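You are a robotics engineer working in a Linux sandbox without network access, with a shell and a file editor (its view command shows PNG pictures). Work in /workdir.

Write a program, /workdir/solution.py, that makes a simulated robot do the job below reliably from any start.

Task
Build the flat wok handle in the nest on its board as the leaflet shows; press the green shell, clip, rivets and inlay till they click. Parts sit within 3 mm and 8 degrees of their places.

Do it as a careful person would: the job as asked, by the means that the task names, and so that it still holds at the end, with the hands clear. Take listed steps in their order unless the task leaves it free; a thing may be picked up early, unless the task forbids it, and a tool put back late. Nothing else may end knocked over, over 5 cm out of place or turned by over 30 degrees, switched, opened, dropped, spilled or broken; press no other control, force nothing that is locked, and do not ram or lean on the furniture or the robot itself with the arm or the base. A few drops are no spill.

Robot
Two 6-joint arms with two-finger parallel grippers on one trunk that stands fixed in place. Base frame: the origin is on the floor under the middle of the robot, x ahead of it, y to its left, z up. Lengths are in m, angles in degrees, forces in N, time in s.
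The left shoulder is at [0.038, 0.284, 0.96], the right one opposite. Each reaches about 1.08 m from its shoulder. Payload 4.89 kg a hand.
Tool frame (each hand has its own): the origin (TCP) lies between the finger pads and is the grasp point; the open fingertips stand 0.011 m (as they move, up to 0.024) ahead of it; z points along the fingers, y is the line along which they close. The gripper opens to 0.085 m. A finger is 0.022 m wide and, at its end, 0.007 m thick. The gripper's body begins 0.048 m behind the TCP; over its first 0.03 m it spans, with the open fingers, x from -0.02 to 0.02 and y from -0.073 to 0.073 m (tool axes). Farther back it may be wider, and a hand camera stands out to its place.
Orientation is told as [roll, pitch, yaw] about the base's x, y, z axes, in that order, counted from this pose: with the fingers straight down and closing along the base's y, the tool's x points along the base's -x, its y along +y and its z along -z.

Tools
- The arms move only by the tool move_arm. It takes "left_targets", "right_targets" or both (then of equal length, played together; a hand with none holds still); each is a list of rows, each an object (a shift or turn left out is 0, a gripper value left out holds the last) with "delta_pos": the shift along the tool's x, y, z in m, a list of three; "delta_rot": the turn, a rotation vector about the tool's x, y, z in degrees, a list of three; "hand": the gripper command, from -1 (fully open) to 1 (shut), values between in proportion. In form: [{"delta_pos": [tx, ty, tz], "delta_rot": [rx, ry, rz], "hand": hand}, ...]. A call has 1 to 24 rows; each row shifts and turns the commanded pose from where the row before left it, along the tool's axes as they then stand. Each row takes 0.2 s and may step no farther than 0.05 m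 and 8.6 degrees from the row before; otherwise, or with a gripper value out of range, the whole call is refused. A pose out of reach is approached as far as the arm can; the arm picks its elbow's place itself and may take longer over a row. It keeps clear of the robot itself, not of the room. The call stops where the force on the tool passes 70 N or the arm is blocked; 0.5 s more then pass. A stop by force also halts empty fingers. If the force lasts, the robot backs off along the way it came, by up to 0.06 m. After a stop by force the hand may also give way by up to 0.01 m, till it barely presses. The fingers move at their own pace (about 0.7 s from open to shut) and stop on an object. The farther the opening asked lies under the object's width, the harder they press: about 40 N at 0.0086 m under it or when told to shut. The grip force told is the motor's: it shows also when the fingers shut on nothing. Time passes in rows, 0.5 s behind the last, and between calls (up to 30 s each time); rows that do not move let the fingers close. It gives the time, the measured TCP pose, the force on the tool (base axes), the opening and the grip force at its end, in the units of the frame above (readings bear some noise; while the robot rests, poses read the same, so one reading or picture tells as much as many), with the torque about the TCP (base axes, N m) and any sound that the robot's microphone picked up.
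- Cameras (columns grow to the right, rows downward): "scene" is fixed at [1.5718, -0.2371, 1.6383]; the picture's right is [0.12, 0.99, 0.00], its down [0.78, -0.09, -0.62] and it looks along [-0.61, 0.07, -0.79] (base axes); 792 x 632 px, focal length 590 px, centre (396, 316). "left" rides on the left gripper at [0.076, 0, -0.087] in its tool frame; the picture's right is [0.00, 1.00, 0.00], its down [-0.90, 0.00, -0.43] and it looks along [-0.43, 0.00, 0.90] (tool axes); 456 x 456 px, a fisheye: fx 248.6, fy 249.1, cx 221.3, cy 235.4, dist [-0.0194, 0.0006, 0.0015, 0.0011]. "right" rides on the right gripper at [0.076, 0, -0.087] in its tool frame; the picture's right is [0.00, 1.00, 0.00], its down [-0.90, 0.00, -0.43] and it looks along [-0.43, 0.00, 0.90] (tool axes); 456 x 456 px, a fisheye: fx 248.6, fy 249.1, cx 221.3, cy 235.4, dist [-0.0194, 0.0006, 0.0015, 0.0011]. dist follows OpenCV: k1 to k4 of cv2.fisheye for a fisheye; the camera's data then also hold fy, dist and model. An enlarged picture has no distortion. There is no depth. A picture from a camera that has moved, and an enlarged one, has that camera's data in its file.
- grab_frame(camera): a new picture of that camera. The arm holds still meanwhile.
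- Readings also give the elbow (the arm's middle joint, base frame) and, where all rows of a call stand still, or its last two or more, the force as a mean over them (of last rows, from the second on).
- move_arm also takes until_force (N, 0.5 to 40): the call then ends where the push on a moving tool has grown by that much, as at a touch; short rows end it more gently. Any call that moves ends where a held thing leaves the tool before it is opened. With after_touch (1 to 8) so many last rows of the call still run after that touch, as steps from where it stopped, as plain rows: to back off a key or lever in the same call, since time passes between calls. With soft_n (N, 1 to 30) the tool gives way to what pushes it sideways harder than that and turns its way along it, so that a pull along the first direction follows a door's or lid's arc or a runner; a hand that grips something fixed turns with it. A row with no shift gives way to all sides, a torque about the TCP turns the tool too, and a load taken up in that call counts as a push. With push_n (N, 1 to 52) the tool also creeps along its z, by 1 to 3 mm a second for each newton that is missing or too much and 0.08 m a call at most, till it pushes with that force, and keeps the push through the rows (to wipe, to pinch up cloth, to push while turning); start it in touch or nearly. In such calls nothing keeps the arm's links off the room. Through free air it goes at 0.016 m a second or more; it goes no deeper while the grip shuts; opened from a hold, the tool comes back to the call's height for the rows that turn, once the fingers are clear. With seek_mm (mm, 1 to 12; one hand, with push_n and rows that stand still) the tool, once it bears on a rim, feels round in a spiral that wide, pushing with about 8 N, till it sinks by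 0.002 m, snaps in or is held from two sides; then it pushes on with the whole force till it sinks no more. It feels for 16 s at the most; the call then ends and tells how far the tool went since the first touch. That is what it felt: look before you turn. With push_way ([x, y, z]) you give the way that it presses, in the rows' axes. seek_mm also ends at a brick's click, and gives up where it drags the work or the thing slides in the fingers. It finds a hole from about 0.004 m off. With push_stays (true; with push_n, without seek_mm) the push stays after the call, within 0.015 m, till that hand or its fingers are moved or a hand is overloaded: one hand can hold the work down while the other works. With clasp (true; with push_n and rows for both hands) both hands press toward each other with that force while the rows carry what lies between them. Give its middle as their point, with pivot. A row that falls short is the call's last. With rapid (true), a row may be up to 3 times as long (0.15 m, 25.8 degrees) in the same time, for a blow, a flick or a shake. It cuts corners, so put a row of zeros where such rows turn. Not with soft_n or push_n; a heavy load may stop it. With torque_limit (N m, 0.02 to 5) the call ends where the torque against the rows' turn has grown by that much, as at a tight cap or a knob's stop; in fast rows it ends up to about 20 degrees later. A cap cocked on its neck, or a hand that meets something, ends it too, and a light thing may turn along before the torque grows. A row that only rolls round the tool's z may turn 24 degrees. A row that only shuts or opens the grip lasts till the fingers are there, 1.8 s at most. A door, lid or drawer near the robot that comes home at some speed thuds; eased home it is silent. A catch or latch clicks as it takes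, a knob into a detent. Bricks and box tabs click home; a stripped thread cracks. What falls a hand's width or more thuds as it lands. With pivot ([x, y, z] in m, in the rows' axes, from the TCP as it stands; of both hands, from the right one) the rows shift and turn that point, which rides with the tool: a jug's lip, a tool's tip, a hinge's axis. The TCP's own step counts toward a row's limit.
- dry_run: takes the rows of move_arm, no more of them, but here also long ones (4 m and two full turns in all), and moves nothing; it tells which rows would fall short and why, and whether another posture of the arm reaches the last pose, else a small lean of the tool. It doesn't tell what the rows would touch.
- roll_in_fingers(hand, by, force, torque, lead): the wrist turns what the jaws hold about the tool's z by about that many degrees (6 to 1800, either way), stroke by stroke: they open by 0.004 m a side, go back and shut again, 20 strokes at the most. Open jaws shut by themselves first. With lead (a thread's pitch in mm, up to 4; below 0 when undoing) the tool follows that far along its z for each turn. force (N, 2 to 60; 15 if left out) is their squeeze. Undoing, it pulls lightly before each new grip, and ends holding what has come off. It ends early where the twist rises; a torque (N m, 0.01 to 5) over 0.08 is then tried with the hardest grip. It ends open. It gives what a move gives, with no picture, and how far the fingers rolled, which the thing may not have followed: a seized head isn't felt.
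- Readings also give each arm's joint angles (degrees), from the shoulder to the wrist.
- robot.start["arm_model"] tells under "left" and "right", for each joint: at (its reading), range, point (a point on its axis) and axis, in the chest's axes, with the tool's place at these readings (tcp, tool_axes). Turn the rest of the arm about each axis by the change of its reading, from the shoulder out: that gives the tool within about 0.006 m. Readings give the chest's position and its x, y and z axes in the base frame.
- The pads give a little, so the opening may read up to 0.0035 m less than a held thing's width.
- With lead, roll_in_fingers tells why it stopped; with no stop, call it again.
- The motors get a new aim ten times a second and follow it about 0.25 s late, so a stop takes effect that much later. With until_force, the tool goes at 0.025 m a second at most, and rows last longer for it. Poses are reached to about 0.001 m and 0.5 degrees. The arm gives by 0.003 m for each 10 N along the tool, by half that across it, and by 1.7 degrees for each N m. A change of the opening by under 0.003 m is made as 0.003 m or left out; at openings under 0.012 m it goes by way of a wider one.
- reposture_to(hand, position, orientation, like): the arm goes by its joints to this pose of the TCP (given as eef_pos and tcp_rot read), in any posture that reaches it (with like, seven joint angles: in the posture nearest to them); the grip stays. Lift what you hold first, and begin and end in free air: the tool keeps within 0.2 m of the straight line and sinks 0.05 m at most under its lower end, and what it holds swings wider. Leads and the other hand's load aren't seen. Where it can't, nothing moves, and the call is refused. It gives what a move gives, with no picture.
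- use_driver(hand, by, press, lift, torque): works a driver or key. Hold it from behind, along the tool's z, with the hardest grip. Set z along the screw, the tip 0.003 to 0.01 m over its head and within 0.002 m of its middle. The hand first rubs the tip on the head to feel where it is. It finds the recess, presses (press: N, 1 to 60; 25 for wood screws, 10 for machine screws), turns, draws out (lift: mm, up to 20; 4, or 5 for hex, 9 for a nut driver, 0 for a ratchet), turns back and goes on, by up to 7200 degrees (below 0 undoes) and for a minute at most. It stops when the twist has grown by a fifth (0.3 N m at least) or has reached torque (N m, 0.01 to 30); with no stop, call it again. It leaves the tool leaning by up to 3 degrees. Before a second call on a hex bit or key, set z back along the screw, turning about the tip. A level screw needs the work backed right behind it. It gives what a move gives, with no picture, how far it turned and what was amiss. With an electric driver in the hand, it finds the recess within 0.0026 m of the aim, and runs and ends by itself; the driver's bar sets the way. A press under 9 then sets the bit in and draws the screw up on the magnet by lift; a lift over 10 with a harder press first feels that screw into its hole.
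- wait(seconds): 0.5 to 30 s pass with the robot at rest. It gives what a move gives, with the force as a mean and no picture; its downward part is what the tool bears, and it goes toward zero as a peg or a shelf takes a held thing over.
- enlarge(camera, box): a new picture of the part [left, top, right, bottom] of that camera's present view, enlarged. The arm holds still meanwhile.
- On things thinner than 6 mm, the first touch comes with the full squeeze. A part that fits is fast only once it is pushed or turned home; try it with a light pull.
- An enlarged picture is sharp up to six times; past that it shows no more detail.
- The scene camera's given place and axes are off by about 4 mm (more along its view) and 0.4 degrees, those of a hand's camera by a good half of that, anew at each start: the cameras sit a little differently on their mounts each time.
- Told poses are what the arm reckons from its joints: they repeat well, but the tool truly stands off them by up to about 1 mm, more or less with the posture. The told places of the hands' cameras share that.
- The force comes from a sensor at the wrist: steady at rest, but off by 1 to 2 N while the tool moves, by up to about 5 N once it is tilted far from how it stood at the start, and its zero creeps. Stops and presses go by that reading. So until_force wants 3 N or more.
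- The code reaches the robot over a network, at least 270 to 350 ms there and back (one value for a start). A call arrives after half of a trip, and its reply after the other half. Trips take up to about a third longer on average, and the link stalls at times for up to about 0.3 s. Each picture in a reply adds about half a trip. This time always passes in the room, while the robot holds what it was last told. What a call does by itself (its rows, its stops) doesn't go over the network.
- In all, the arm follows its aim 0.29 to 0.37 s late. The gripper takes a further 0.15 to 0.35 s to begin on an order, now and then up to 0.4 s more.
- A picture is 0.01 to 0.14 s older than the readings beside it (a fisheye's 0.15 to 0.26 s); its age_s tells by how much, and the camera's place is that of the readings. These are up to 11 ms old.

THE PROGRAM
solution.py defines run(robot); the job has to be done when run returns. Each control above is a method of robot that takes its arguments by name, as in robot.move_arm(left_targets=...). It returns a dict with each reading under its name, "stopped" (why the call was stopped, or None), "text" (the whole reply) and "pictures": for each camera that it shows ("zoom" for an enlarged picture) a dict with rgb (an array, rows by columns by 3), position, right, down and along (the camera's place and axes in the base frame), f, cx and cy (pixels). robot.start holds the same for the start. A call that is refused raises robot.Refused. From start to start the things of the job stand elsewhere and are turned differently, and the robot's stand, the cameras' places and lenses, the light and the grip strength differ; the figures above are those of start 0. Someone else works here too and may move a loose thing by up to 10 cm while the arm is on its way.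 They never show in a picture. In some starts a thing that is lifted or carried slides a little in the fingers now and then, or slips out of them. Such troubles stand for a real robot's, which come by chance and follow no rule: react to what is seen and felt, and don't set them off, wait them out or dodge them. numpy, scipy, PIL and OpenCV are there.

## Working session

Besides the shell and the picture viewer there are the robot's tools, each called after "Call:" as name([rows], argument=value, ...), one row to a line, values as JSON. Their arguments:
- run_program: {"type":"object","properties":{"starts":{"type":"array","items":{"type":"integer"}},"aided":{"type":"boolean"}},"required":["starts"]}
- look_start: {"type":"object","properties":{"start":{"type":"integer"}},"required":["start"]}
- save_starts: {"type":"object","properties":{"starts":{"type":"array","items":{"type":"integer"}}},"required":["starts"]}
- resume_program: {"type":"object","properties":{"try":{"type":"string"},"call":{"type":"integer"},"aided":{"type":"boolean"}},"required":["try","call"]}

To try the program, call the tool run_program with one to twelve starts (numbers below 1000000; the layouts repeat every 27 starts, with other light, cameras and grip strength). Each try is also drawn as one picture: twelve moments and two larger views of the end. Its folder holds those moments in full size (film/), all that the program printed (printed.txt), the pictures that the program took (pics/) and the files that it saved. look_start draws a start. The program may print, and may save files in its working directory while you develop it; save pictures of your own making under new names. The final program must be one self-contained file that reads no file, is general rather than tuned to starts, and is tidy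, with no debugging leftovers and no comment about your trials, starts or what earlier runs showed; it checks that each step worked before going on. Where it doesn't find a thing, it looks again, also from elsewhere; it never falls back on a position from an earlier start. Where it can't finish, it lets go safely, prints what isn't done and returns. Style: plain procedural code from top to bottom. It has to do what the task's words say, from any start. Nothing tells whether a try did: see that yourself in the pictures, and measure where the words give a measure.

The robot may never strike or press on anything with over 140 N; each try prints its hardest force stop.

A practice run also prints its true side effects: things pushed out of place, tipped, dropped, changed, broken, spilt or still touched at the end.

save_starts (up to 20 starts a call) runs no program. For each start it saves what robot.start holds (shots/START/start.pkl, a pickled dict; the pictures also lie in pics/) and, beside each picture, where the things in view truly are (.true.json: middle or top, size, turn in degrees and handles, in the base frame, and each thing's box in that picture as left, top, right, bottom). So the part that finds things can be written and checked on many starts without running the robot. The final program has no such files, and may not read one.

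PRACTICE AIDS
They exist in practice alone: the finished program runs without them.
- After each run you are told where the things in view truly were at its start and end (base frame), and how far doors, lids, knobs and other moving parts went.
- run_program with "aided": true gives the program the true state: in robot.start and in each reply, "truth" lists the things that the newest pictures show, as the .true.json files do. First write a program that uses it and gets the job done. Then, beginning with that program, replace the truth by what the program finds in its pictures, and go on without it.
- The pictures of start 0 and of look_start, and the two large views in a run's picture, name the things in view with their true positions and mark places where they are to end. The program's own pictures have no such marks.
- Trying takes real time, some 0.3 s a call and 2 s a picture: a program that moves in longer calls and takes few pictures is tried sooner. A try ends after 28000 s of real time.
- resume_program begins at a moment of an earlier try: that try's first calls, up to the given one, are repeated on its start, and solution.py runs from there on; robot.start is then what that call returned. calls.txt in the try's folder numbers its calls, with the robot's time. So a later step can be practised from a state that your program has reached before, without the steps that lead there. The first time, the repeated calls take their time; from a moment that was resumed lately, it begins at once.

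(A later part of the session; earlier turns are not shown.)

```bash
cd /workdir && cat src/c_fit.py src/d_arm.py
```

```text
# ---------------------------------------------------------------- fitting models to the edges in pictures

STATE = {}
MOUNT = {'left': np.eye(4), 'right': np.eye(4)}
WOOD, USUAL_WOOD = {}, np.array([5.33, 5.24, 5.04])
CLEAR_EDGE = 200


def make_view(picture, camera):
    """A picture with its camera and its colour gradients, scaled to the picture's grain."""
    rgb = np.array(picture['rgb'], np.uint8)
    image = cv2.GaussianBlur(np.log(np.float32(rgb) + 30), (0, 0), 1.0)
    gx, gy = cv2.Scharr(image, -1, 1, 0) / 32, cv2.Scharr(image, -1, 0, 1) / 32
    level = max(0.012, 3.5 * float(np.median(np.sqrt((gx * gx + gy * gy).sum(2)))))
    told = frame(picture['right'], picture['down'], picture['along'], 1000 * np.array(picture['position']))
    told[:3, :3] = Rotation.from_matrix(told[:3, :3]).as_matrix()
    gx, gy = (np.int16(np.round(CLEAR_EDGE / level * g)) for g in (gx, gy))
    return {'rgb': rgb, 'gx': gx, 'gy': gy, 'camera': camera, 'told': told, 'f': picture['f'],
            'centre': np.array([picture['cx'], picture['cy']]) - 0.5, 'screens': [], 'likeness': {}, 'maps': {}}


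def camera_pose(view):
    return view['told'] @ MOUNT[view['camera']]


def project(view, points):
    q = apply(inv(camera_pose(view)), points)
    return q[..., :2] / np.maximum(q[..., 2:], 1) * view['f'] + view['centre']


def sample(image, pixels):
    pixels = pixels.astype(np.float32)
    return cv2.remap(image, pixels[..., 0], pixels[..., 1], cv2.INTER_LINEAR, borderMode=cv2.BORDER_CONSTANT)


def in_picture(view, pixels, margin=3):
    (height, width), x, y = view['rgb'].shape[:2], pixels[..., 0], pixels[..., 1]
    return (x > margin) & (y > margin) & (x < width - 1 - margin) & (y < height - 1 - margin)


def ramp(values, zero, one):
    return np.clip((values - zero) / (one - zero), 0, 1)


def likeness(view, colour):
    """How much each pixel looks like that colour (0 to 1), judged against the board's wood."""
    if colour not in view['likeness']:
        logs = np.log(cv2.GaussianBlur(np.float32(view['rgb']), (0, 0), 0.8) + 12) - WOOD.get(view['camera'], USUAL_WOOD)
        light, red, yellow = logs.mean(2), logs[..., 0] - logs[..., 1], logs[..., 1] - logs[..., 2]
        warm, untinted = red + yellow, ramp(red, -0.28, -0.2) * ramp(red, 0.3, 0.15)
        pale = ramp(warm, -0.05, -0.18) * untinted * ramp(light, -1, -0.6)
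        black = ramp(light + 2.5 * warm, -0.7, -1.1) * untinted * ramp(light, -0.2, -0.45)
        view['likeness'][colour] = {
            'pale': pale, 'black': black, 'neutral': np.maximum(pale, black),
            'green': np.maximum(ramp(red, -0.14, -0.3) * ramp(yellow, -0.2, -0.1), 0.7 * pale * ramp(light, -0.4, -0.1)),
            'red': ramp(red - yellow, 0.2, 0.6), 'brass': ramp(yellow, 0.15, 0.35)}[colour].astype(np.float32)
    return view['likeness'][colour]


def colour_fit(sort, inner, outer):
    """How well the likeness on the two sides of an edge suits its sort."""
    suits = np.where(sort == BORDER, inner * (1 - 0.65 * outer), np.where(sort == INSIDE, np.minimum(inner, outer), 1))
    return 0.1 + 0.9 * suits


def draw_edges(model, T, view, crop=True):
    """The model's visible edge samples at pose T: places in the model and the camera, pixels, normals and so on."""
    eye = camera_pose(view)
    M = inv(eye) @ T
    origin = inv(M)[:3, 3]
    key = tuple(np.round(np.r_[40 * unit(origin), 8 * np.log(np.linalg.norm(origin)), 4 * T[2, :3]]))
    if len(model['seen from']) > 1500:
        model['seen from'].clear()
    if key not in model['seen from']:
        model['seen from'][key] = visible_edges(model, origin, T[2, :3])
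    points, tangents, lengths, sorts = model['seen from'][key]
    q, t = apply(M, points), tangents @ M[:3, :3].T
    depth = np.maximum(q[:, 2:], 1)
    pixels = q[:, :2] / depth * view['f'] + view['centre']
    along = t[:, :2] - q[:, :2] / depth * t[:, 2:]
    keep = q[:, 2] > 20
    if crop:
        keep &= in_picture(view, pixels) & ~hidden(apply(T, points), eye[:3, 3], view['screens'])
    edges = {'points': points, 'seen': q, 'pixels': pixels, 'normals': unit(along)[:, ::-1] * [1, -1],
             'lengths': lengths * np.linalg.norm(along, axis=1), 'sorts': sorts}
    return {key: values[keep] for key, values in edges.items()}


def match_edges(view, colour, edges, reach, beside):
    """Offset along each normal to the likeliest edge within reach (pixels), and how clear that edge is (0 to 1)."""
    normals, steps = np.float32(edges['normals']), np.arange(-np.ceil(reach) - 1, np.ceil(reach) + 2, dtype=np.float32)
    line = np.float32(edges['pixels'])[:, None] + steps[:, None] * normals[:, None]
    nx, ny = normals[:, :1, None], normals[:, 1:, None]
    side = normals[:, None, ::-1] * np.float32([1, -1])
    gx, gy = (np.float32(sample(view[g], line - side) + sample(view[g], line + side)) / CLEAR_EDGE for g in ('gx', 'gy'))
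    across, along = (np.sqrt(np.einsum('ijk,ijk->ij', g, g)) / 2 for g in (gx * nx + gy * ny, gy * nx - gx * ny))
    left, here, right = across[:, :-2], across[:, 1:-1], across[:, 2:]
    strength = np.where((here > left) & (here >= right), np.maximum(here - 1.5 * along[:, 1:-1], 0), 0)
    suits = colour_fit(edges['sorts'][:, None], *(sample(likeness(view, colour), line[:, 1:-1] + k * normals[:, None])
                                                  for k in (-beside, beside)))
    best = np.argmax(np.minimum(strength, 12) ** 0.6 * suits * np.exp(-(steps[1:-1] / reach) ** 2), axis=1)
    pick = np.arange(len(best)), best
    fine = 0.5 * (left - right)[pick] / np.minimum((left - 2 * here + right)[pick], -1e-6)
    return steps[1:-1][best] + np.clip(fine, -0.5, 0.5), np.clip(strength[pick] - 0.4, 0, 1) * suits[pick]


def edge_equations(model, T, view, reach):
    """Misfits (mm), weights, the misfits' derivatives by the model's twist and by the camera's, and full weights."""
    edges = draw_edges(model, T, view)
    points, q, normals = edges['points'], edges['seen'], edges['normals']
    if len(points) < 4:
        return np.zeros(0), np.zeros(0), np.zeros((0, 6)), np.zeros((0, 6)), np.zeros(0)
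    scale = view['f'] / q[:, 2]
    reach = max(reach * scale.mean(), 1.8)
    offset, clear = match_edges(view, model['colour'], edges, reach, float(max(2, 0.7 * scale.mean())))
    normal = np.c_[normals, -dot(normals, q[:, :2]) / q[:, 2]]
    own = normal @ (inv(camera_pose(view)) @ T)[:3, :3]
    full = edges['lengths'] * np.where(edges['sorts'] == BORDER, 1, 0.5)
    weight = full * clear / (1 + (offset / (0.5 * reach)) ** 2)
    return offset / scale, weight, np.hstack([own, cross(points, own)]), -np.hstack([normal, cross(q, normal)]), full


def stiffness_of(T, spread, axes=np.eye(4)):
    """The stiffness that holds pose T within spread (3 x mm, 3 x degrees) along the given axes."""
    R = np.kron(np.eye(2), axes[:3, :3].T @ T[:3, :3])
    return R.T @ np.diag(1 / np.r_[spread[:3], np.radians(spread[3:])] ** 2) @ R


def fit(model, T, views, stiffness, reaches, anchor, slack):
    """The pose near T that lays the model's edges on those of the views, held to the anchor by the stiffness.

    Each camera may stand about slack mm off its reckoned place; the views are given back with their places mended.
    """
    offsets, mended = np.zeros((len(views), 2)), views
    for reach in reaches:
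        A = np.eye(6 + offsets.size) / slack ** 2
        A[:6, :6] = stiffness
        b = A @ np.r_[to_twist(inv(T) @ anchor), -offsets.ravel()]
        for i, view in enumerate(mended):
            misfit, weight, by_pose, by_camera, full = edge_equations(model, T, view, reach)
            weight *= 80 / max(full.sum(), 80) / reach
            J, at = np.c_[by_pose, by_camera[:, :2]], np.r_[:6, 6 + 2 * i, 7 + 2 * i]
            A[np.ix_(at, at)] += J.T * weight @ J
            b[at] += J.T * weight @ misfit
        step = np.linalg.solve(A + np.diag(np.r_[0.1, 0.1, 0.1, 3, 3, 3, np.zeros(offsets.size)]), b)
        T, offsets = T @ from_twist(step[:6]), offsets + step[6:].reshape(-1, 2)
        mended = [dict(view, told=view['told'] @ shift(*offset, 0)) for view, offset in zip(views, offsets)]
    return T, mended


def support(model, T, views, reach=0.7):
    """The share of the model's visible edges that the views show."""
    found = total = 0.0
    for view in views:
        _, weight, _, _, full = edge_equations(model, T, view, reach)
        found, total = found + weight.sum(), total + full.sum()
    return found / (total + 3)


def edge_maps(view, colour, cell):
    """Coarse maps of where the view has edges of each sort and of each of 16 directions, in cells of so many pixels."""
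    if (colour, cell) not in view['maps']:
        power = np.float32(view['gx']) ** 2 + np.float32(view['gy']) ** 2
        gx, gy = (np.take_along_axis(view[g], power.argmax(2)[..., None], 2)[..., 0] for g in ('gx', 'gy'))
        y, x = np.nonzero(cv2.Canny(gx, gy, 0.25 * CLEAR_EDGE, 0.55 * CLEAR_EDGE, L2gradient=True))
        clear = np.clip(np.sqrt(power[y, x].sum(1)) / CLEAR_EDGE - 0.4, 0, 1)
        normals, angle = unit(np.float32(np.c_[gx[y, x], gy[y, x]])), np.arctan2(gy[y, x], gx[y, x]) * 8 / np.pi
        sides = [likeness(view, colour)[tuple(np.clip(np.round(np.c_[x, y] + k * normals).astype(int), 0,
                                                      np.array(gx.shape[::-1]) - 1).T[::-1])] for k in (-2, 2)]
        maps = np.zeros((3, 16, gx.shape[0] // cell + 1, gx.shape[1] // cell + 1), np.uint8)
        for sort, flip, k in np.ndindex(3, 2, 3):
            way = np.round(angle).astype(int) + k - 1
            value = clear * np.clip(1.7 - np.abs(way - angle), 0, 1) * colour_fit(sort, sides[flip], sides[1 - flip])
            np.maximum.at(maps[sort], ((way + 8 * flip) % 16, y // cell, x // cell), np.uint8(255 * value))
        flat = maps.reshape(-1, maps.shape[-1])
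        near, far = (cv2.dilate(flat, np.ones((n, n), np.uint8)) for n in (3, 5))
        view['maps'][colour, cell] = cv2.addWeighted(cv2.addWeighted(flat, 0.35, near, 0.45, 0), 1, far, 0.2, 0).reshape(maps.shape)
    return view['maps'][colour, cell]


def sweep(model, T, view, offsets, grain, count=60):
    """How much of the model's edges the view shows to about grain mm, and of how much, for T shifted by each offset."""
    edges = draw_edges(model, T, view, crop=np.abs(offsets).max() < 15)
    if len(edges['lengths']) < 4:
        return np.zeros((2, len(offsets)))
    weights = np.cumsum(edges['lengths'] * np.where(edges['sorts'] == BORDER, 1, 0.5))
    picks = np.searchsorted(weights, (np.arange(count) + 0.5) / count * weights[-1])
    cell = min((2, 3, 5, 8), key=lambda size: abs(size - grain * view['f'] / edges['seen'][picks, 2].mean()))
    maps = edge_maps(view, model['colour'], cell)
    height, width = maps.shape[2:]
    lens = np.c_[np.diag([view['f'], view['f'], cell])[:, :2], np.r_[view['centre'] + 0.5, cell]] / cell
    x, y, z = np.float32(lens @ edges['seen'][picks].T)[..., None] + np.float32(lens @ (offsets @ camera_pose(view)[:3, :3]).T)[:, None]
    x, y = np.int32(x / z), np.int32(y / z)
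    inside = (x > 0) & (y > 0) & (x < width - 1) & (y < height - 1)
    way = np.round(np.arctan2(*edges['normals'][picks].T[::-1]) * 8 / np.pi).astype(int) % 16
    found = maps.take((np.int32((16 * edges['sorts'][picks] + way) * height)[:, None] + y) * width + x, mode='clip') * inside
    return np.array([found.sum(0, np.int32) / 255, 0.15 * count + 0.85 * inside.sum(0, np.int32)]) * weights[-1] / count


def best_of(fits):
    return max(fits, key=lambda result: result[1], default=(None, 0))


def settle(model, T, views, spread, axes=np.eye(4), tries=8):
    """The best of several fits within spread (3 x mm, 3 x degrees, along the axes) of pose T, and its support."""
    random, spread = np.random.default_rng(0), np.array(spread, float)
    stiffness, grain = stiffness_of(T, spread, axes), np.clip(spread[:3].max() / 4, 0.8, 2)
    starts = []
    for i in range(tries):
        turned = from_twist(np.r_[0, 0, 0, axes[:3, :3] @ np.radians(spread[3:] * random.uniform(-1, 1, 3) * (i > 0))]) @ T
        turned[:3, 3] = T[:3, 3]
        offsets = spread[:3] * random.uniform(-1, 1, (300, 3)) @ axes[:3, :3].T
        found, total = sum(sweep(model, turned, view, offsets, grain) for view in views)
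        scores = found / (total + 3)
        starts.append((scores.max(), shift(*offsets[np.argmax(scores)]) @ turned))
    starts = [T] + [pose for _, pose in sorted(starts, key=lambda start: -start[0])[:2]]
    slack = 0.5 if len(views) > 1 else 0.01
    fits = [fit(model, pose, views, stiffness, (2, 1.5, 1), T, slack) for pose in starts]
    pose = max(fits, key=lambda result: support(model, *result, 1))[0]
    pose, mended = fit(model, pose, views, stiffness, (1.2, 1, 0.6, 0.6, 0.5), T, slack)
    return pose, support(model, pose, mended)


# ---------------------------------------------------------------- the arms: reach and clearance

SIDE = {'left': -1, 'right': 1}
UPPER_ARM, FOREARM, WRIST_OFFSET, WRIST_LINK, HAND_LENGTH = 425, 392, 133, 100, 242
DOWN = np.diag([-1.0, 1, -1, 1])
FULLY_OPEN = 85.2


def solve_arm(hand, T):
    """The arm's posture at the tool poses T: its angles, a cost (infinite out of reach) and the middles of its links."""
    s, x, z = SIDE[hand], T[..., :3, 0], T[..., :3, 2]
    shoulder = STATE['shoulder'][hand]
    wrist = T[..., :3, 3] - HAND_LENGTH * z - shoulder
    radius = np.maximum(np.hypot(wrist[..., 0], wrist[..., 1]), 2 * WRIST_OFFSET)
    heading = np.arctan2(wrist[..., 1], wrist[..., 0]) - s * np.arcsin(WRIST_OFFSET / radius)
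    ahead = np.stack([np.cos(heading), np.sin(heading), 0 * heading], -1)
    across = np.cross(Z, ahead)
    link = unit(np.cross(z, across))
    end = wrist - WRIST_LINK * link
    out, up = dot(end, ahead), end[..., 2]
    stretch = np.hypot(out, up)
    elbow = np.arccos(np.clip((stretch ** 2 - UPPER_ARM ** 2 - FOREARM ** 2) / (2 * UPPER_ARM * FOREARM), -1, 1))
    lift = np.arctan2(out, up) - np.arctan2(FOREARM * np.sin(elbow), UPPER_ARM + FOREARM * np.cos(elbow))
    pitch = np.arctan2(-link[..., 2], dot(link, ahead))
    bend = np.arcsin(np.clip(dot(z, across), -1, 1))
    roll = np.arctan2(dot(np.cross(x, link), z), -dot(link, x))
    angles = np.degrees(np.stack([heading, pitch, bend, roll], -1))
    size, fold = np.abs(angles), np.degrees(lift + elbow - pitch)
    fine = (stretch < 808) & (stretch > 300) & (size[..., 2] < 66) & (size[..., 3] < 170) & (fold > 20) & (fold < 262)
    cost = (np.maximum(stretch - 765, 0) / 35) ** 2 + (np.maximum(size[..., 2] - 40, 0) / 25) ** 2
    cost = cost + (np.maximum(size[..., 3] - 140, 0) / 35) ** 2
    corner = end - s * WRIST_OFFSET * across
    knee = UPPER_ARM * (np.sin(lift)[..., None] * ahead + np.cos(lift)[..., None] * Z)
    links = [wrist, (wrist + end) / 2, end, (end + corner) / 2] + [corner + k * (knee - corner) for k in (0, .15, .3, .5)]
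    return {'angles': angles, 'cost': np.where(fine, cost, np.inf), 'links': np.stack(links, -2) + shoulder}


def tool_axes(heading, pitch, bend, roll):
    return turn(Z, heading) @ turn(Y, pitch) @ turn(X, bend) @ DOWN @ turn(Z, roll)


def tip_ahead(opening):
    """How far the fingertips stand ahead of the TCP."""
    return np.sqrt(57.15 ** 2 - (opening / 2 - 4.9) ** 2) - 31.8


def finger_solids(opening):
    h, tip = opening / 2, tip_ahead(opening)
    return [v * [1, s, 1] for s in (1, -1)
            for v in (box(-11, 11, h, h + 6.5, tip - 37.5, tip), box(-7.5, 7.5, h + 6.5, h + 13, tip - 45, tip - 6.5))]


def pad_model(opening):
    h, tip = opening / 2 + 0.2, tip_ahead(opening)
    pad = np.array([[x, y, z] for z, x in rounded(tip - 37.4, tip, 10.95, 0, 4.7, 3) for y in (h, h + 6.7)])
    seam = np.array([[10.95, h + 1.55, tip - 37.2], [10.95, h + 1.55, tip - 3]])
    links = [box(-7.5, 7.5, h + 6.7, h + 13, tip - 45, tip - 6.5), box(-8, 8, h + 3, h + 16, tip - 70, tip - 38)]
    sides = np.array([[1, 1, 1], [1, -1, 1]])
    return make_model('neutral', [(pad * s, 0) for s in sides], [(seam * s, X) for s in sides], 1.5,
                      [link * s for link in links for s in sides])


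def palm_solids(opening):
    h, tip = opening / 2, tip_ahead(opening)
    outline = [(15, h, tip - 38), (15, h + 12, tip - 35), (15, h + 33, tip - 42), (19.5, 64 + h / 4, -60),
               (19.5, 64 + h / 4, -92), (19.5, 0, -92)]
    linkage = np.array([[s * x, y, z] for x, y, z in outline for s in (1, -1)])
    return [linkage, linkage * [1, -1, 1], box(-15, 15, -25, 25, -100, -48)]


def surface_points(vertices, spacing):
    """Points spread over the surface of a convex solid."""
    points = []
    for a, b, c in vertices[ConvexHull(vertices).simplices]:
        n = int(np.ceil(max(np.linalg.norm([b - a, c - a, c - b], axis=1)) / spacing))
        i, j = np.triu_indices(n + 1)
        points.append(a + np.outer(i, b - a) / n + np.outer(n - j, c - a) / n)
    points = np.vstack([vertices] + points)
    first = np.unique(np.round(points / (0.8 * spacing)), axis=0, return_index=True)[1]
    return np.vstack([vertices, points[first]])


WRIST_POINTS = np.vstack([surface_points(v, 14) for v in (
    lathe(0, 0, [(39, -100), (41, -290)]), box(-58, -30, -16, 16, -120, -82), box(39, 99, -17, 17, -125, -83))])
BALL = 58 * unit(np.array([[x, y, z] for x in (-1, 0, 1) for y in (-1, 0, 1) for z in (-1, 0, 1) if x or y or z]))
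HAND_POINTS = {}


def hand_points(opening):
    """Points on the fingers, and on the rest of the hand, in the tool's frame."""
    key = round(opening)
    if key not in HAND_POINTS:
        HAND_POINTS[key] = (np.vstack([surface_points(v, 2.5) for v in finger_solids(key)]),
                            np.vstack([surface_points(v, 8) for v in palm_solids(key)] + [WRIST_POINTS]))
    return HAND_POINTS[key]


MAP_CORNER, MAP_SIZE = np.array([-700, -400]), np.array([1400, 1000])


def raise_map(heights, vertices):
    planes = planes_of(vertices)
    x0, y0 = np.clip(np.floor(vertices[:, :2].min(0) - MAP_CORNER), 0, MAP_SIZE).astype(int)
    x1, y1 = np.clip(np.ceil(vertices[:, :2].max(0) - MAP_CORNER) + 1, 0, MAP_SIZE).astype(int)
    x, y = np.arange(x0, x1)[:, None] + MAP_CORNER[0], np.arange(y0, y1) + MAP_CORNER[1]
    top, bottom = np.full((x1 - x0, y1 - y0), 1e4), np.full((x1 - x0, y1 - y0), -1e4)
    for a, b, c, d in planes:
        level = -(a * x + b * y + d) / (c if abs(c) > 1e-6 else 1e-6)
        top, bottom = (np.minimum(top, level), bottom) if c > -1e-6 else (top, np.maximum(bottom, level))
    np.maximum(heights[x0:x1, y0:y1], np.where(top >= bottom, top, -1e4), out=heights[x0:x1, y0:y1], casting='unsafe')


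def height_map(solids, under=None):
    heights = np.full(MAP_SIZE, -500, np.float32) if under is None else under.copy()
    for vertices in solids:
        raise_map(heights, vertices)
    return heights


GROUND_MAP = height_map(GROUND)
FIXED_MAP = height_map(CLUTTER, GROUND_MAP)


def solids_at(kind, T):
    return [apply(T, v) for v in MODELS[kind]['solids']]


def survey_map(poses):
    """Heights over the board with the parts at these poses: as they are, and widened by 1, 3 and 8 mm."""
    to_board = inv(STATE['board'])
    exact = height_map([v for name, T in poses.items() for v in solids_at(kind_of(name), to_board @ T)], FIXED_MAP)
    near, roomy, wide = (cv2.dilate(exact, cv2.getStructuringElement(cv2.MORPH_ELLIPSE, (n, n))) for n in (3, 7, 17))
    return {'exact': exact, 'near': near, 'roomy': roomy, 'wide': wide}


def kind_of(name):
    return name.split()[0]


def heights_above(heights, points):
    """How high points of the base frame lie over a height map."""
    local = apply(inv(STATE['board']), points)
    cell = np.clip(np.round(local[..., :2] - MAP_CORNER).astype(int), 0, MAP_SIZE - 1)
    return local[..., 2] - heights[cell[..., 0], cell[..., 1]]


def body_clearance(hand, T, opening, maps):
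    arm = (solve_arm(hand, T)['links'][:, None] + BALL).reshape(-1, 3)
    return min(heights_above(maps['wide'], apply(T, hand_points(opening)[1])).min(),
               heights_above(maps['wide'], arm).min() - 10)


def clearance(hand, T, maps):
    """The least height of the hand, its load and the arm over all that is known, with room to the sides."""
    if STATE['board'] is None:
        return T[2, 3] - HIGH_ABOVE_BENCH
    opening = STATE['opening'][hand]
    points = hand_points(opening)[0]
    if STATE['load'] is not None and STATE['load']['hand'] == hand:
        points = np.vstack([points, apply(STATE['load']['pose'], MODELS[STATE['load']['kind']]['edges'][:, :3])])
    return min(heights_above(maps['wide'], apply(T, points)).min(), body_clearance(hand, T, opening, maps))


# ---------------------------------------------------------------- moving

BENCH_HEIGHT, HIGH_ABOVE_BENCH = 759, 960


class Trouble(Exception):
    """A step did not work as planned."""


def begin(robot):
    start = robot.start
    chest = frame(*start['chest axes'], 1000 * np.array(start['chest position']))
    STATE.update(robot=robot, reading=start, board=None, load=None, poses={}, done=[], clicked=False, busy=None)
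    STATE['shoulder'] = {hand: apply(chest, 1000 * np.array(start['arm_model'][hand]['point'][0])) for hand in SIDE}
    STATE['aim'] = {hand: tool_pose(hand) for hand in SIDE}
    STATE['opening'] = {hand: FULLY_OPEN for hand in SIDE}
    MOUNT.update({camera: np.eye(4) for camera in MOUNT})
    WOOD.clear()


def tool_pose(hand):
    T = shift(*1000 * np.array(STATE['reading'][hand + '_eef_pos']))
    T[:3, :3] = Rotation.from_euler('xyz', STATE['reading'][hand + '_tcp_rot'], degrees=True).as_matrix()
    return T @ DOWN


def jaw_gap(hand):
    return 1000 * STATE['reading'][hand + '_width']


def wrist_force(hand):
    return np.array(STATE['reading'][hand + '_wrist_force'])


def listen(reply):
    sounds = reply['text'].partition('heard:')[2]
    STATE['clicked'] |= 'snap' in sounds or 'click' in sounds


def send(hand, rows, **options):
    reply = STATE['robot'].move_arm(**{hand + '_targets': rows}, **options)
    STATE['reading'] = reply
    listen(reply)
    return reply


def follow(hand, poses, step=40, **options):
    """Moves the tool through the poses in rows of at most step mm; says whether it went all the way."""
    rows, here = [], STATE['aim'][hand]
    for goal in poses:
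        move = to_twist(inv(here) @ goal)
        count = int(max(1, np.ceil(np.linalg.norm(move[:3]) / step), np.ceil(np.degrees(np.linalg.norm(move[3:])) / 8.4)))
        part = from_twist(move / count)
        for _ in range(count):
            rows.append({'delta_pos': (part[:3, 3] / 1000).tolist(), 'delta_rot': np.degrees(move[3:] / count).tolist()})
            part[:3, 3] = part[:3, :3].T @ part[:3, 3]
        here = goal
    for first in range(0, len(rows), 24):
        if send(hand, rows[first:first + 24], **options)['stopped']:
            STATE['aim'][hand] = tool_pose(hand)
            return False
    STATE['aim'][hand] = here
    return True


def set_opening(hand, opening):
    if abs(opening - STATE['opening'][hand]) > 0.5:
        send(hand, [{'hand': float(np.clip(1 - 2 * opening / FULLY_OPEN, -1, 1))}])
        STATE['opening'][hand] = opening


def upper_hull(values):
    """The lowest arch over a row of values."""
    n = len(values)
    corners = [0]
    while corners[-1] < n - 1:
        i = corners[-1]
        corners.append(i + 1 + int(np.argmax((values[i + 1:] - values[i]) / np.arange(1, n - i))))
    return np.interp(np.arange(n), corners, values[corners])


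def plan_path(hand, start, goal, maps, pull, step):
    """Poses from start to goal that arch over what is in the way, drawn toward the shoulder by pull; or None."""
    a, b = solve_arm(hand, start)['angles'], solve_arm(hand, goal)['angles']
    swing = Rotation.from_matrix(np.array([tool_axes(*(a + t * (b - a)))[:3, :3] for t in np.linspace(0, 1, 9)]))
    degrees = np.degrees((swing[:-1].inv() * swing[1:]).magnitude().sum())
    count = int(max(2, np.ceil((np.linalg.norm(goal[:3, 3] - start[:3, 3]) + 2 * pull) / step), np.ceil(degrees / 7.8)))
    path = []
    for t in np.linspace(0, 1, 3 * count + 1):
        T = tool_axes(*(a + t * (b - a)))
        T[:3, 3] = start[:3, 3] + t * (goal[:3, 3] - start[:3, 3])
        T[:3, 3] += pull * np.sin(np.pi * t) * unit((STATE['shoulder'][hand] - T[:3, 3]) * [1, 1, 0])
        path.append(T)
    path = np.array(path)
    path[:, 2, 3] = upper_hull(path[:, 2, 3] + [max(0, 12 - clearance(hand, T, maps)) for T in path])
    path = path[::3]
    if not np.isfinite(solve_arm(hand, path[1:-1])['cost']).all():
        return None
    return ([path[0]] if path[0, 2, 3] > start[2, 3] + 1 else []) + list(path[1:-1]) + \
        ([path[-1]] if path[-1, 2, 3] > goal[2, 3] + 1 else []) + [goal]


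def travel(hand, goal):
    """Takes the hand to a pose in free air, with the other hand out of the way."""
    if STATE['busy'] not in (None, hand):
        park(STATE['busy'])
    STATE['busy'] = hand
    maps = None if STATE['board'] is None else survey_map(STATE['poses'])
    step = 45 if STATE['load'] is None else 30
    for pull in (0, 30, 70, 130, 200):
        path = plan_path(hand, STATE['aim'][hand], goal, maps, pull, step)
        if path is not None:
            break
    else:
        raise Trouble('no free way for the %s hand' % hand)
    if not follow(hand, path, 49):
        raise Trouble('the %s hand was stopped on its way' % hand)


def park(hand):
    STATE['busy'] = hand
    travel(hand, shift(420, -480 * SIDE[hand], 1090) @ DOWN)
    STATE['busy'] = None


# ---------------------------------------------------------------- taking pictures

CAMERA = frame(Y, [-0.9023, 0, -0.4311], [-0.4311, 0, 0.9023], [76, 0, -87])
VIEW_AXES = np.array([turn(Z, azimuth) @ turn(Y, lean) @ turn(Z, yaw - azimuth) @ DOWN for yaw in range(0, 360, 15)
                      for lean in (0, 15, 30, 45) for azimuth in range(0, 360, 30 if lean else 360)])


def take_view(hand, points, margin=0):
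    """An enlarged picture from the hand's camera that holds these points and margin mm round them."""
    lens = STATE['robot'].start['pictures'][hand]
    points = (np.reshape(points, (-1, 1, 3)) + margin / 58 * BALL).reshape(-1, 3)
    q = apply(inv(tool_pose(hand) @ CAMERA @ MOUNT[hand]), points)
    angle = np.arctan2(np.hypot(q[:, 0], q[:, 1]), q[:, 2])
    angle *= 1 + sum(k * angle ** (2 * i + 2) for i, k in enumerate(lens['dist']))
    pixels = unit(q[:, :2]) * angle[:, None] * [lens['f'], lens['fy']] + [lens['cx'], lens['cy']]
    size = np.array(lens['rgb'].shape[1::-1])
    low, high = np.clip(pixels.min(0), 40, size - 40), np.clip(pixels.max(0), 40, size - 40)
    half = np.maximum((high - low) / 2, 36)
    corners = np.r_[(low + high) / 2 - half, (low + high) / 2 + half]
    reply = STATE['robot'].enlarge(camera=hand, box=corners.tolist())
    listen(reply)
    view = make_view(reply['pictures']['zoom'], hand)
    tool = STATE['aim'][hand] = view['told'] @ inv(CAMERA)
    gap = jaw_gap(hand)
    view['screens'] = [planes_of(apply(tool, v)) - [0, 0, 0, 0.8] for v in finger_solids(gap) + palm_solids(gap)]
    return view


def viewpoint(hand, target, toward, distance, facing=None, rays=(-5, 8, 20)):
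    """The handiest tool pose whose camera sees the target from about that way and distance, and its cost."""
    aims = unit(np.array([[-np.tan(np.radians(b)), side, 1] for b in rays for side in (-0.3, 0, 0.3)]))
    T = np.repeat(VIEW_AXES, len(aims), axis=0)
    aims = np.tile(aims, (len(VIEW_AXES), 1))
    T[:, :3, 3] = target - np.einsum('nij,nj->ni', T[:, :3, :3], CAMERA[:3, 3] + distance * aims)
    arm = solve_arm(hand, T)
    ray = np.einsum('nij,nj->ni', T[:, :3, :3], aims)
    cost = arm['cost'] + (angle_between(-ray, toward) / 8) ** 2 + (angle_between(T[:, :3, 2], -Z) / 45) ** 2
    cost += 2 * aims[:, 1] ** 2
    if facing is None:
        cost += np.abs(arm['angles'] - solve_arm(hand, STATE['aim'][hand])['angles']).max(1) / 50
        cost += (arm['angles'][:, 3] / 150) ** 2
    else:
        cost += (angle_between(T[:, :3, 1] * [1, 1, 0], np.cross(Z, facing)) / 20) ** 2
    maps = survey_map(STATE['poses'])
    for i in np.argsort(cost)[:400]:
        if np.isfinite(cost[i]) and clearance(hand, T[i], maps) > 15:
            return T[i], cost[i]
    return None, np.inf


def look_from(hand, target, toward, distance, **options):
    """Brings the camera to where it sees the target from about that way (board's axes), farther off if need be."""
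    toward = STATE['board'][:3, :3] @ toward
    best, least = None, np.inf
    for farther in (1, 1.4, 2):
        T, cost = viewpoint(hand, target, toward, distance * farther, **options)
        if cost + 4 * (farther - 1) < least:
            best, least = T, cost + 4 * (farther - 1)
        if least < 5:
            break
    if best is None:
        raise Trouble('the %s camera finds no place to look from' % hand)
    travel(hand, best)
```

```bash
cd /workdir && cat src/e_board.py src/f_find.py
```

```text
# ---------------------------------------------------------------- finding the board and calibrating the cameras

SHELL_BOX = box(-85, 85, -20, 20, 0, 14)


def top_view(view, plane, low, high, pitch):
    """The view laid flat on a plane's z = 0 between two corners: colours (rows go with x), and where they are known."""
    x, y = np.meshgrid(np.arange(low[0], high[0], pitch), np.arange(low[1], high[1], pitch), indexing='ij')
    pixels = project(view, apply(plane, np.stack([x, y, 0 * x], -1)))
    return sample(cv2.GaussianBlur(np.float32(view['rgb']), (0, 0), 0.7), pixels), in_picture(view, pixels)


def peaks(score, count, apart):
    """The highest cells of a score map, at least so many cells apart."""
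    score, found = score.copy(), []
    for _ in range(count):
        i, j = np.unravel_index(np.argmax(score), score.shape)
        if score[i, j] == -np.inf:
            break
        found.append((i, j))
        score[max(i - apart, 0):i + apart + 1, max(j - apart, 0):j + apart + 1] = -np.inf
    return found


def shell_guesses(view):
    """Poses of the lower shell, likeliest first: a long black bar with light wood all round."""
    low, pitch = np.array([400, -500]), 5
    rgb, known = top_view(view, shift(0, 0, BENCH_HEIGHT + 6), low, (1150, 450), pitch)
    bright, wood = np.log(rgb.max(2) + 15), np.log(rgb[..., 0] + 15)
    tint = bright - np.log(rgb.min(2) + 15)
    dark = np.where(known, bright + tint, 6).astype(np.float32)
    u, v = pitch * (np.indices((45, 45)) - 22)
    scores = []
    for yaw in np.radians(np.arange(0, 180, 5)):
        along, across = u * np.cos(yaw) + v * np.sin(yaw), v * np.cos(yaw) - u * np.sin(yaw)
        areas = [(np.abs(along) < 78) & (np.abs(across) < 14)]
        areas += [(np.abs(along) < 78) & (np.abs(across - 29 * s) < 6) for s in (1, -1)]
        areas += [(np.abs(along - 96 * s) < 7) & (np.abs(across) < 16) for s in (1, -1)]
        means = [cv2.filter2D(image, -1, np.float32(area / area.sum())) for image, area in zip([dark] + 4 * [wood], areas)]
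        scores.append((np.min(means[1:], axis=0) + np.mean(means[1:], axis=0)) / 2 - means[0])
    scores, guesses = np.array(scores), []
    for i, j in peaks(scores.max(0), 3, 12):
        if scores[:, i, j].max() > 0.2:
            T = shift(*(low + pitch * np.array([i, j])), BENCH_HEIGHT) @ turn(Z, 5 * np.argmax(scores[:, i, j]))
            guesses.append(T)
    return guesses


def learn_wood(view, shell):
    """Notes what the wood round the lower shell looks like to this camera."""
    spots = np.mgrid[-120:121:4, -56:57:4, :1].reshape(3, -1).T
    pixels = project(view, apply(shell, spots[(np.abs(spots[:, 0]) > 96) | (np.abs(spots[:, 1]) > 30)]))
    colours = sample(view['rgb'], pixels[None, in_picture(view, pixels)])[0]
    WOOD[view['camera']] = np.log(np.median(colours, axis=0) + 12)
    view.update(likeness={}, maps={})


def adjust_mount(hand, T, views, pad_view):
    """Fits the camera's place on its hand to a view of the open fingers and views of the lower shell (near pose T).

    Each view of the shell may be off a little on its own, as the arm truly stands off its reckoned pose.
    Gives the shell's pose and the least support among the views.
    """
    model, fingers, count = MODELS['lower'], pad_model(FULLY_OPEN), len(views)
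    MOUNT[hand], eye = np.eye(4), pad_view['told']
    tool = eye @ inv(CAMERA)
    seen = settle(fingers, tool, [pad_view], (6, 6, 10, 0.2, 0.2, 0.2), eye, tries=20)[0]
    MOUNT[hand] = inv(eye) @ tool @ inv(seen) @ eye
    T = settle(model, T, views, (7, 7, 4, 0.1, 0.1, 2))[0]
    alone = [settle(model, T, [view], (2.5, 2.5, 1.5, 0.3, 0.3, 0.7), tries=4)[0] for view in views]
    own = np.array([to_twist(inv(view['told']) @ T @ inv(pose) @ view['told']) for view, pose in zip(views, alone)])
    spread = np.r_[50, 50, 0.5, 0.001, 0.001, 1, 2, 2, 3, [0.004] * 3, ([0.35] * 3 + [0.0008] * 3) * count]
    for reach in (1, 1, 0.7, 0.7, 0.5, 0.5):
        A, scores = np.diag(1 / spread ** 2), []
        b = -A @ np.r_[0, 0, T[2, 3] - BENCH_HEIGHT, T[2, 1], -T[2, 0], 0, to_twist(MOUNT[hand]), own.ravel()]
        sights = [(model, T, dict(view, told=view['told'] @ from_twist(t))) for view, t in zip(views, own)]
        for i, sight in enumerate(sights + [(fingers, tool, pad_view)]):
            misfit, weight, by_pose, by_camera, full = edge_equations(*sight, reach)
            J = np.zeros((len(misfit), len(spread)))
            J[:, 6:12] = by_camera
            if i < count:
                J[:, :6], J[:, 12 + 6 * i:18 + 6 * i] = by_pose, by_camera
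            A += J.T * weight @ J / reach
            b += J.T * weight @ misfit / reach
            scores.append(weight.sum() / (full.sum() + 3))
        step = np.linalg.solve(A, b)
        T, MOUNT[hand] = T @ from_twist(step[:6]), MOUNT[hand] @ from_twist(step[6:12])
        own += step[12:].reshape(-1, 6)
    return T, min(scores)


def set_board(shell):
    """Fixes the board's frame by the pose of the lower shell in its nest."""
    level = shift(*shell[:2, 3], BENCH_HEIGHT) @ turn(Z, np.degrees(np.arctan2(shell[1, 0], shell[0, 0])))
    STATE['board'], STATE['poses']['lower'] = level @ inv(NEST), level


def find_shell():
    """Looks for the lower shell from high up, and gives a view of it."""
    for x, y in ((790, -110), (680, 30), (720, -280)):
        travel('right', shift(x, y, 1170) @ DOWN)
        for guess in shell_guesses(take_view('right', box(x - 240, x + 260, y - 240, y + 310, BENCH_HEIGHT, BENCH_HEIGHT))):
            view = take_view('right', apply(guess, SHELL_BOX), 20)
            learn_wood(view, guess)
            T, score = best_of(settle(MODELS['lower'], guess @ turn(Z, way), [view], (7, 7, 0.5, 0.1, 0.1, 4), tries=16)
                               for way in (0, 180))
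            if score > 0.25:
                set_board(T)
                return view
    raise Trouble('the black lower shell was not found')


def calibrate(hand, far_views):
    """Finds how the hand's camera sits on its mount, and gives the lower shell's pose as that camera sees it."""
    shell, axes = STATE['poses']['lower'], STATE['board'][:3, :3]
    for spot, distance in ((-20, 210), (60, 240), (-100, 225)):
        views = []
        for toward, facing in (((-0.1, -0.2, 1), Y), ((-0.8, 0, 1), X), ((0.5, -0.3, 1), (-1, 0.2, 0))):
            look_from(hand, shell[:3, 3], toward, distance, facing=axes @ facing)
            views.append(take_view(hand, apply(shell, SHELL_BOX), 6))
        learn_wood(views[0], shell)
        look_from(hand, apply(STATE['board'], spot * X), (-0.2, -0.5, 1), 200, rays=(35,))
        pad_view = take_view(hand, apply(tool_pose(hand), np.vstack(finger_solids(FULLY_OPEN)[::2])), 4)
        T, score = adjust_mount(hand, shell, views + far_views, dict(pad_view, screens=[]))
        if score > 0.25:
            return T
    raise Trouble('the %s camera could not be calibrated' % hand)


# ---------------------------------------------------------------- finding the loose parts

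# How each kind can lie: the turn that lays it so, and the span of headings that look different.
USUAL_RESTS = {'inlay': [(turn(X, 0), 180)], 'green': [(turn(X, 0), 360)], 'white': [(turn(X, 0), 180)],
               'balance': [(turn(X, 0), 180)], 'tang': [(turn(X, 0), 360)], 'clip': [(turn(Y, 90), 360), (turn(X, 0), 180)],
               'liner': [(turn(X, 0), 1), (turn(Y, 90), 360)],
               'rivet': [(turn(Y, 94), 360), (turn(Y, 67), 360), (turn(Y, 180), 1)]}
OTHER_RESTS = {'inlay': [(turn(X, 180), 180), (turn(X, 90), 180)],
               'green': [(turn(X, a), 360) for a in (180, 90, -90)],
               'white': [(turn(X, 90), 180), (turn(Y, 90), 180)], 'balance': [(turn(X, 90), 180), (turn(Y, 90), 180)],
               'tang': [(turn(Y, -20) @ turn(X, 180), 360), (turn(Y, -90), 360), (turn(X, 46), 360), (turn(X, -46), 360)],
               'clip': [(turn(X, 180), 180), (turn(X, 90), 360)], 'liner': [], 'rivet': []}
# The support from which a part counts as found, in the order in which the parts are best told apart.
FOUND = {'inlay': 0.42, 'green': 0.28, 'liner': 0.42, 'rivet': 0.37, 'white': 0.48, 'tang': 0.37, 'balance': 0.4, 'clip': 0.48}
ROUND = ('liner', 'rivet')
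MIDDLE = {kind: (model['vertices'].min(0) + model['vertices'].max(0)) / 2 for kind, model in MODELS.items()}
RADIUS = {kind: np.linalg.norm(model['vertices'] - MIDDLE[kind], axis=1).max() for kind, model in MODELS.items()}
BENCH_LOW, BENCH_HIGH = np.array([-300, -150]), np.array([290, 165])
STATIONS = ((-0.45, -0.25, 1), (0.3, -0.3, 1)), ((-0.3, 0.15, 1), (0, -0.6, 1))


def middle_of(kind, T):
    return apply(T, MIDDLE[kind])


def on_board(points):
    return apply(inv(STATE['board']), points)


def turned_about(point, axis, degrees):
    return shift(*point) @ turn(axis, degrees) @ shift(*-point)


def others_than(name):
    return {other: T for other, T in STATE['poses'].items() if other != name}


def lowered_to(kind, T, level):
    """T, raised or lowered till the part's lowest point is at that height over the board."""
    return shift(0, 0, level - on_board(apply(T, MODELS[kind]['vertices']))[:, 2].min()) @ T


def dropped(kind, T, heights=GROUND_MAP):
    """T, raised or lowered till the part touches the board or the bench."""
    return shift(0, 0, -heights_above(heights, apply(T, MODELS[kind]['edges'][:, :3])).min()) @ T


def levelled(kind, T):
    """T, turned about the part's middle into the nearest ways in which it can lie on a level top."""
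    up = T[2, :3]
    ups = np.array([rest[2, :3] for rest, _ in USUAL_RESTS[kind] + OTHER_RESTS[kind]])
    if kind in ROUND:
        ups = np.c_[np.outer(np.hypot(ups[:, 0], ups[:, 1]), unit(up[:2])), ups[:, 2]]
    elif kind in ('white', 'balance', 'clip'):
        ups = np.unique(np.round(np.vstack([ups, ups * [-1, -1, 1]]), 6), axis=0)
    nearest = ups[np.argmax(ups @ up)]
    return [turned_about(middle_of(kind, T), np.cross(now, Z), angle_between(now, Z)) @ T
            for now in ups[angle_between(ups, nearest) < 30] @ T[:3, :3].T]


def examine(kind, T, views, off, twist, doubt=0.5):
    """The pose of a part that lies within about off mm and twist degrees of T, and the support for it."""
    model, flats, middle = MODELS[kind], levelled(kind, T), on_board(middle_of(kind, T))
    beyond = np.abs(middle[:2]) - BOARD_HALF
    levels = [level for level, possible in ((0, beyond.max() < off + 2), (-BOARD_THICKNESS, beyond.max() > -off)) if possible]
    starts = [lowered_to(kind, flat, level) for flat in flats for level in levels]
    if kind == 'inlay' and dropped(kind, flats[0])[2, 3] > starts[0][2, 3] + 1:
        starts.append(dropped(kind, flats[0]))
    if kind == 'liner' and abs(T[2, 2]) < 0.5:
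        starts += [turned_about(start[:3, 3], Z, 180) @ start for start in starts]
    best, score = best_of(settle(model, start, views, (off, off, 0.3, 0.3, 0.3, twist)) for start in starts)
    rim = -off < beyond.max() < RADIUS[kind] + off or -8 < beyond.max() < 0
    if rim or score < doubt:
        outward = STATE['board'][:3, :2] @ (np.sign(middle[:2]) * (beyond == beyond.max()))
        leaning = [dropped(kind, turned_about(middle_of(kind, T), np.cross(Z, outward), tilt) @ flats[0]) for tilt in (15, 30)]
        for start in [T] + (leaning if rim else []):
            pose, tilted = settle(model, start, views, (off, off, 3, 7, 7, twist), tries=5)
            tilted -= 0.04 + 0.02 * max(abs(dropped(kind, pose)[2, 3] - pose[2, 3]) - 2, 0)
            if tilted > score:
                best, score = pose, tilted
    if kind == 'inlay':
        by_stripes = [best @ shift(STRIPE_PITCH * k, 0, 0) for k in range(-4, 5)]
        best = max(by_stripes, key=lambda pose: support(model, pose, views, 1.2))
        return settle(model, best, views, (1, 1, 0.3, 0.3, 0.3, 1), tries=1)
    return best, score


def free_spots(name, low, high):
    """A grid of places on the board and bench (board frame), and which of them no other part is known to take."""
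    low, high = np.maximum(low, BENCH_LOW - 60), np.minimum(high, BENCH_HIGH + 30)
    x, y = np.meshgrid(np.arange(low[0], high[0], 3), np.arange(low[1], high[1], 3), indexing='ij')
    spots = np.stack([x, y, np.where((np.abs(x) < BOARD_HALF[0]) & (np.abs(y) < BOARD_HALF[1]), 0, -BOARD_THICKNESS)], -1)
    others = height_map([v for other, T in others_than(name).items() for v in solids_at(kind_of(other), inv(STATE['board']) @ T)])
    return spots, heights_above(others, apply(STATE['board'], spots)) > 0


def proposals(name, views, low, high, rests, count, lean=None):
    """The poses between two corners (board frame) where the views look most like the part.

    With lean, the part is tilted that way, as it is where it lies half on the board and half on the bench.
    """
    kind = kind_of(name)
    model, (grid, free) = MODELS[kind], free_spots(name, low, high)
    if lean is not None:
        grid[..., 2] = -BOARD_THICKNESS
    spots = apply(STATE['board'], grid[free])
    sights, coloured = [], np.zeros(len(spots), bool)
    for view in views:
        pixels, eye = project(view, spots + 8 * Z), camera_pose(view)[:3, 3]
        inside = np.flatnonzero(in_picture(view, pixels, 0))
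        inside = inside[~hidden(spots[inside], eye, view['screens'])]
        if len(inside):
            size = int((13 if kind == 'clip' else 6) * view['f'] / np.linalg.norm(spots[inside].mean(0) - eye))
            patches = cv2.GaussianBlur(likeness(view, model['colour']), (0, 0), 1)
            patches = cv2.dilate(patches, np.ones((2 * size + 1,) * 2, np.uint8))
            coloured[inside] |= sample(patches, pixels[inside, None])[:, 0] > 0.4
            sights.append((view, inside))
    sights = [(view, inside[coloured[inside]]) for view, inside in sights if coloured[inside].any()]
    if not sights or not rests:
        return []
    axes = STATE['board'] if lean is None else STATE['board'] @ lean
    best, turns, lies = np.full(len(spots), -np.inf), np.zeros(len(spots), int), []
    for rest, span in rests:
        for heading in np.arange(0, span, min(300 / RADIUS[kind], 20)):
            lies.append(lowered_to(kind, axes @ turn(Z, heading) @ rest @ shift(*-MIDDLE[kind]), 0))
            lies[-1][:3, 3] -= STATE['board'][:3, 3]
            sums = np.zeros((2, len(spots)))
            for view, inside in sights:
                centre = spots[inside].mean(0)
                sums[:, inside] += sweep(model, shift(*centre) @ lies[-1], view, spots[inside] - centre, 1.8, 40)
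            scores = np.where(coloured, sums[0] / (sums[1] + 2 * RADIUS[kind]), -np.inf)
            turns[scores > best], best = len(lies) - 1, np.maximum(best, scores)
    table, index = np.full(free.shape, -np.inf), np.zeros(free.shape, int)
    table[free], index[free] = best, np.arange(len(spots))
    return [shift(*spots[index[cell]]) @ lies[turns[index[cell]]]
            for cell in peaks(table, count, 4) if table[cell] > 0.75 * table.max()]


def views_of(kind, T, views):
    return [view for view in views if in_picture(view, project(view, apply(T, MODELS[kind]['vertices']))).mean() > 0.3]


def fits_from(name, starts, views):
    """The poses that the views bear out near the starts, with their support, but for those where another part is."""
    kind, taken = kind_of(name), [middle_of(kind_of(other), T) for other, T in others_than(name).items()]
    fits = [examine(kind, T, views_of(kind, T, views), 3, 10, 0.3) for T in starts]
    return [(T, score) for T, score in fits if np.linalg.norm(taken - middle_of(kind, T), axis=1).min() > 9]


def search(name, views, low, high):
    """Likely poses of the part in the views between two corners (board frame) with their support, the best first."""
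    kind = kind_of(name)
    fits = fits_from(name, proposals(name, views, low, high, USUAL_RESTS[kind], 3), views)
    if best_of(fits)[1] < FOUND[kind] + 0.05:
        more = proposals(name, views, low, high, OTHER_RESTS[kind], 2)
        for outward in (X, -X, Y, -Y):
            edge, half = outward[:2] * (BOARD_HALF + 3), np.where(outward[:2], 15, BOARD_HALF + 15)
            more += proposals(name, views, np.maximum(low, edge - half), np.minimum(high, edge + half),
                              USUAL_RESTS[kind][:1], 1, turn(np.cross(Z, outward), 22))
        fits += fits_from(name, more, views)
    for view in views:
        view.update(likeness={}, maps={})
    return sorted(fits, key=lambda result: -result[1])


def bench_views(low, high, stations):
    """Views that cover the bench between two corners (board frame) from each of the stations."""
    board, views = STATE['board'], []
    counts = np.ceil((high - low) / 245).astype(int)
    size = (high - low) / counts
    for toward in stations:
        look_from('right', apply(board, [*(low + high) / 2, 0]), toward, 430, rays=(0, 8), facing=board[:3, 1])
        for tile in np.ndindex(*counts):
            (x0, y0), (x1, y1) = low + size * tile - 4, low + size * tile + size + 4
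            views.append(take_view('right', apply(board, box(x0, x1, y0, y1, 0, 0))))
    return views


def survey(names):
    """Finds roughly where these parts lie."""
    views = bench_views(BENCH_LOW, BENCH_HIGH, STATIONS[0])
    for name in sorted(names, key=lambda name: list(FOUND).index(kind_of(name))):
        T, score = best_of(search(name, views, BENCH_LOW, BENCH_HIGH))
        if score > 0.2:
            STATE['poses'][name] = T
```

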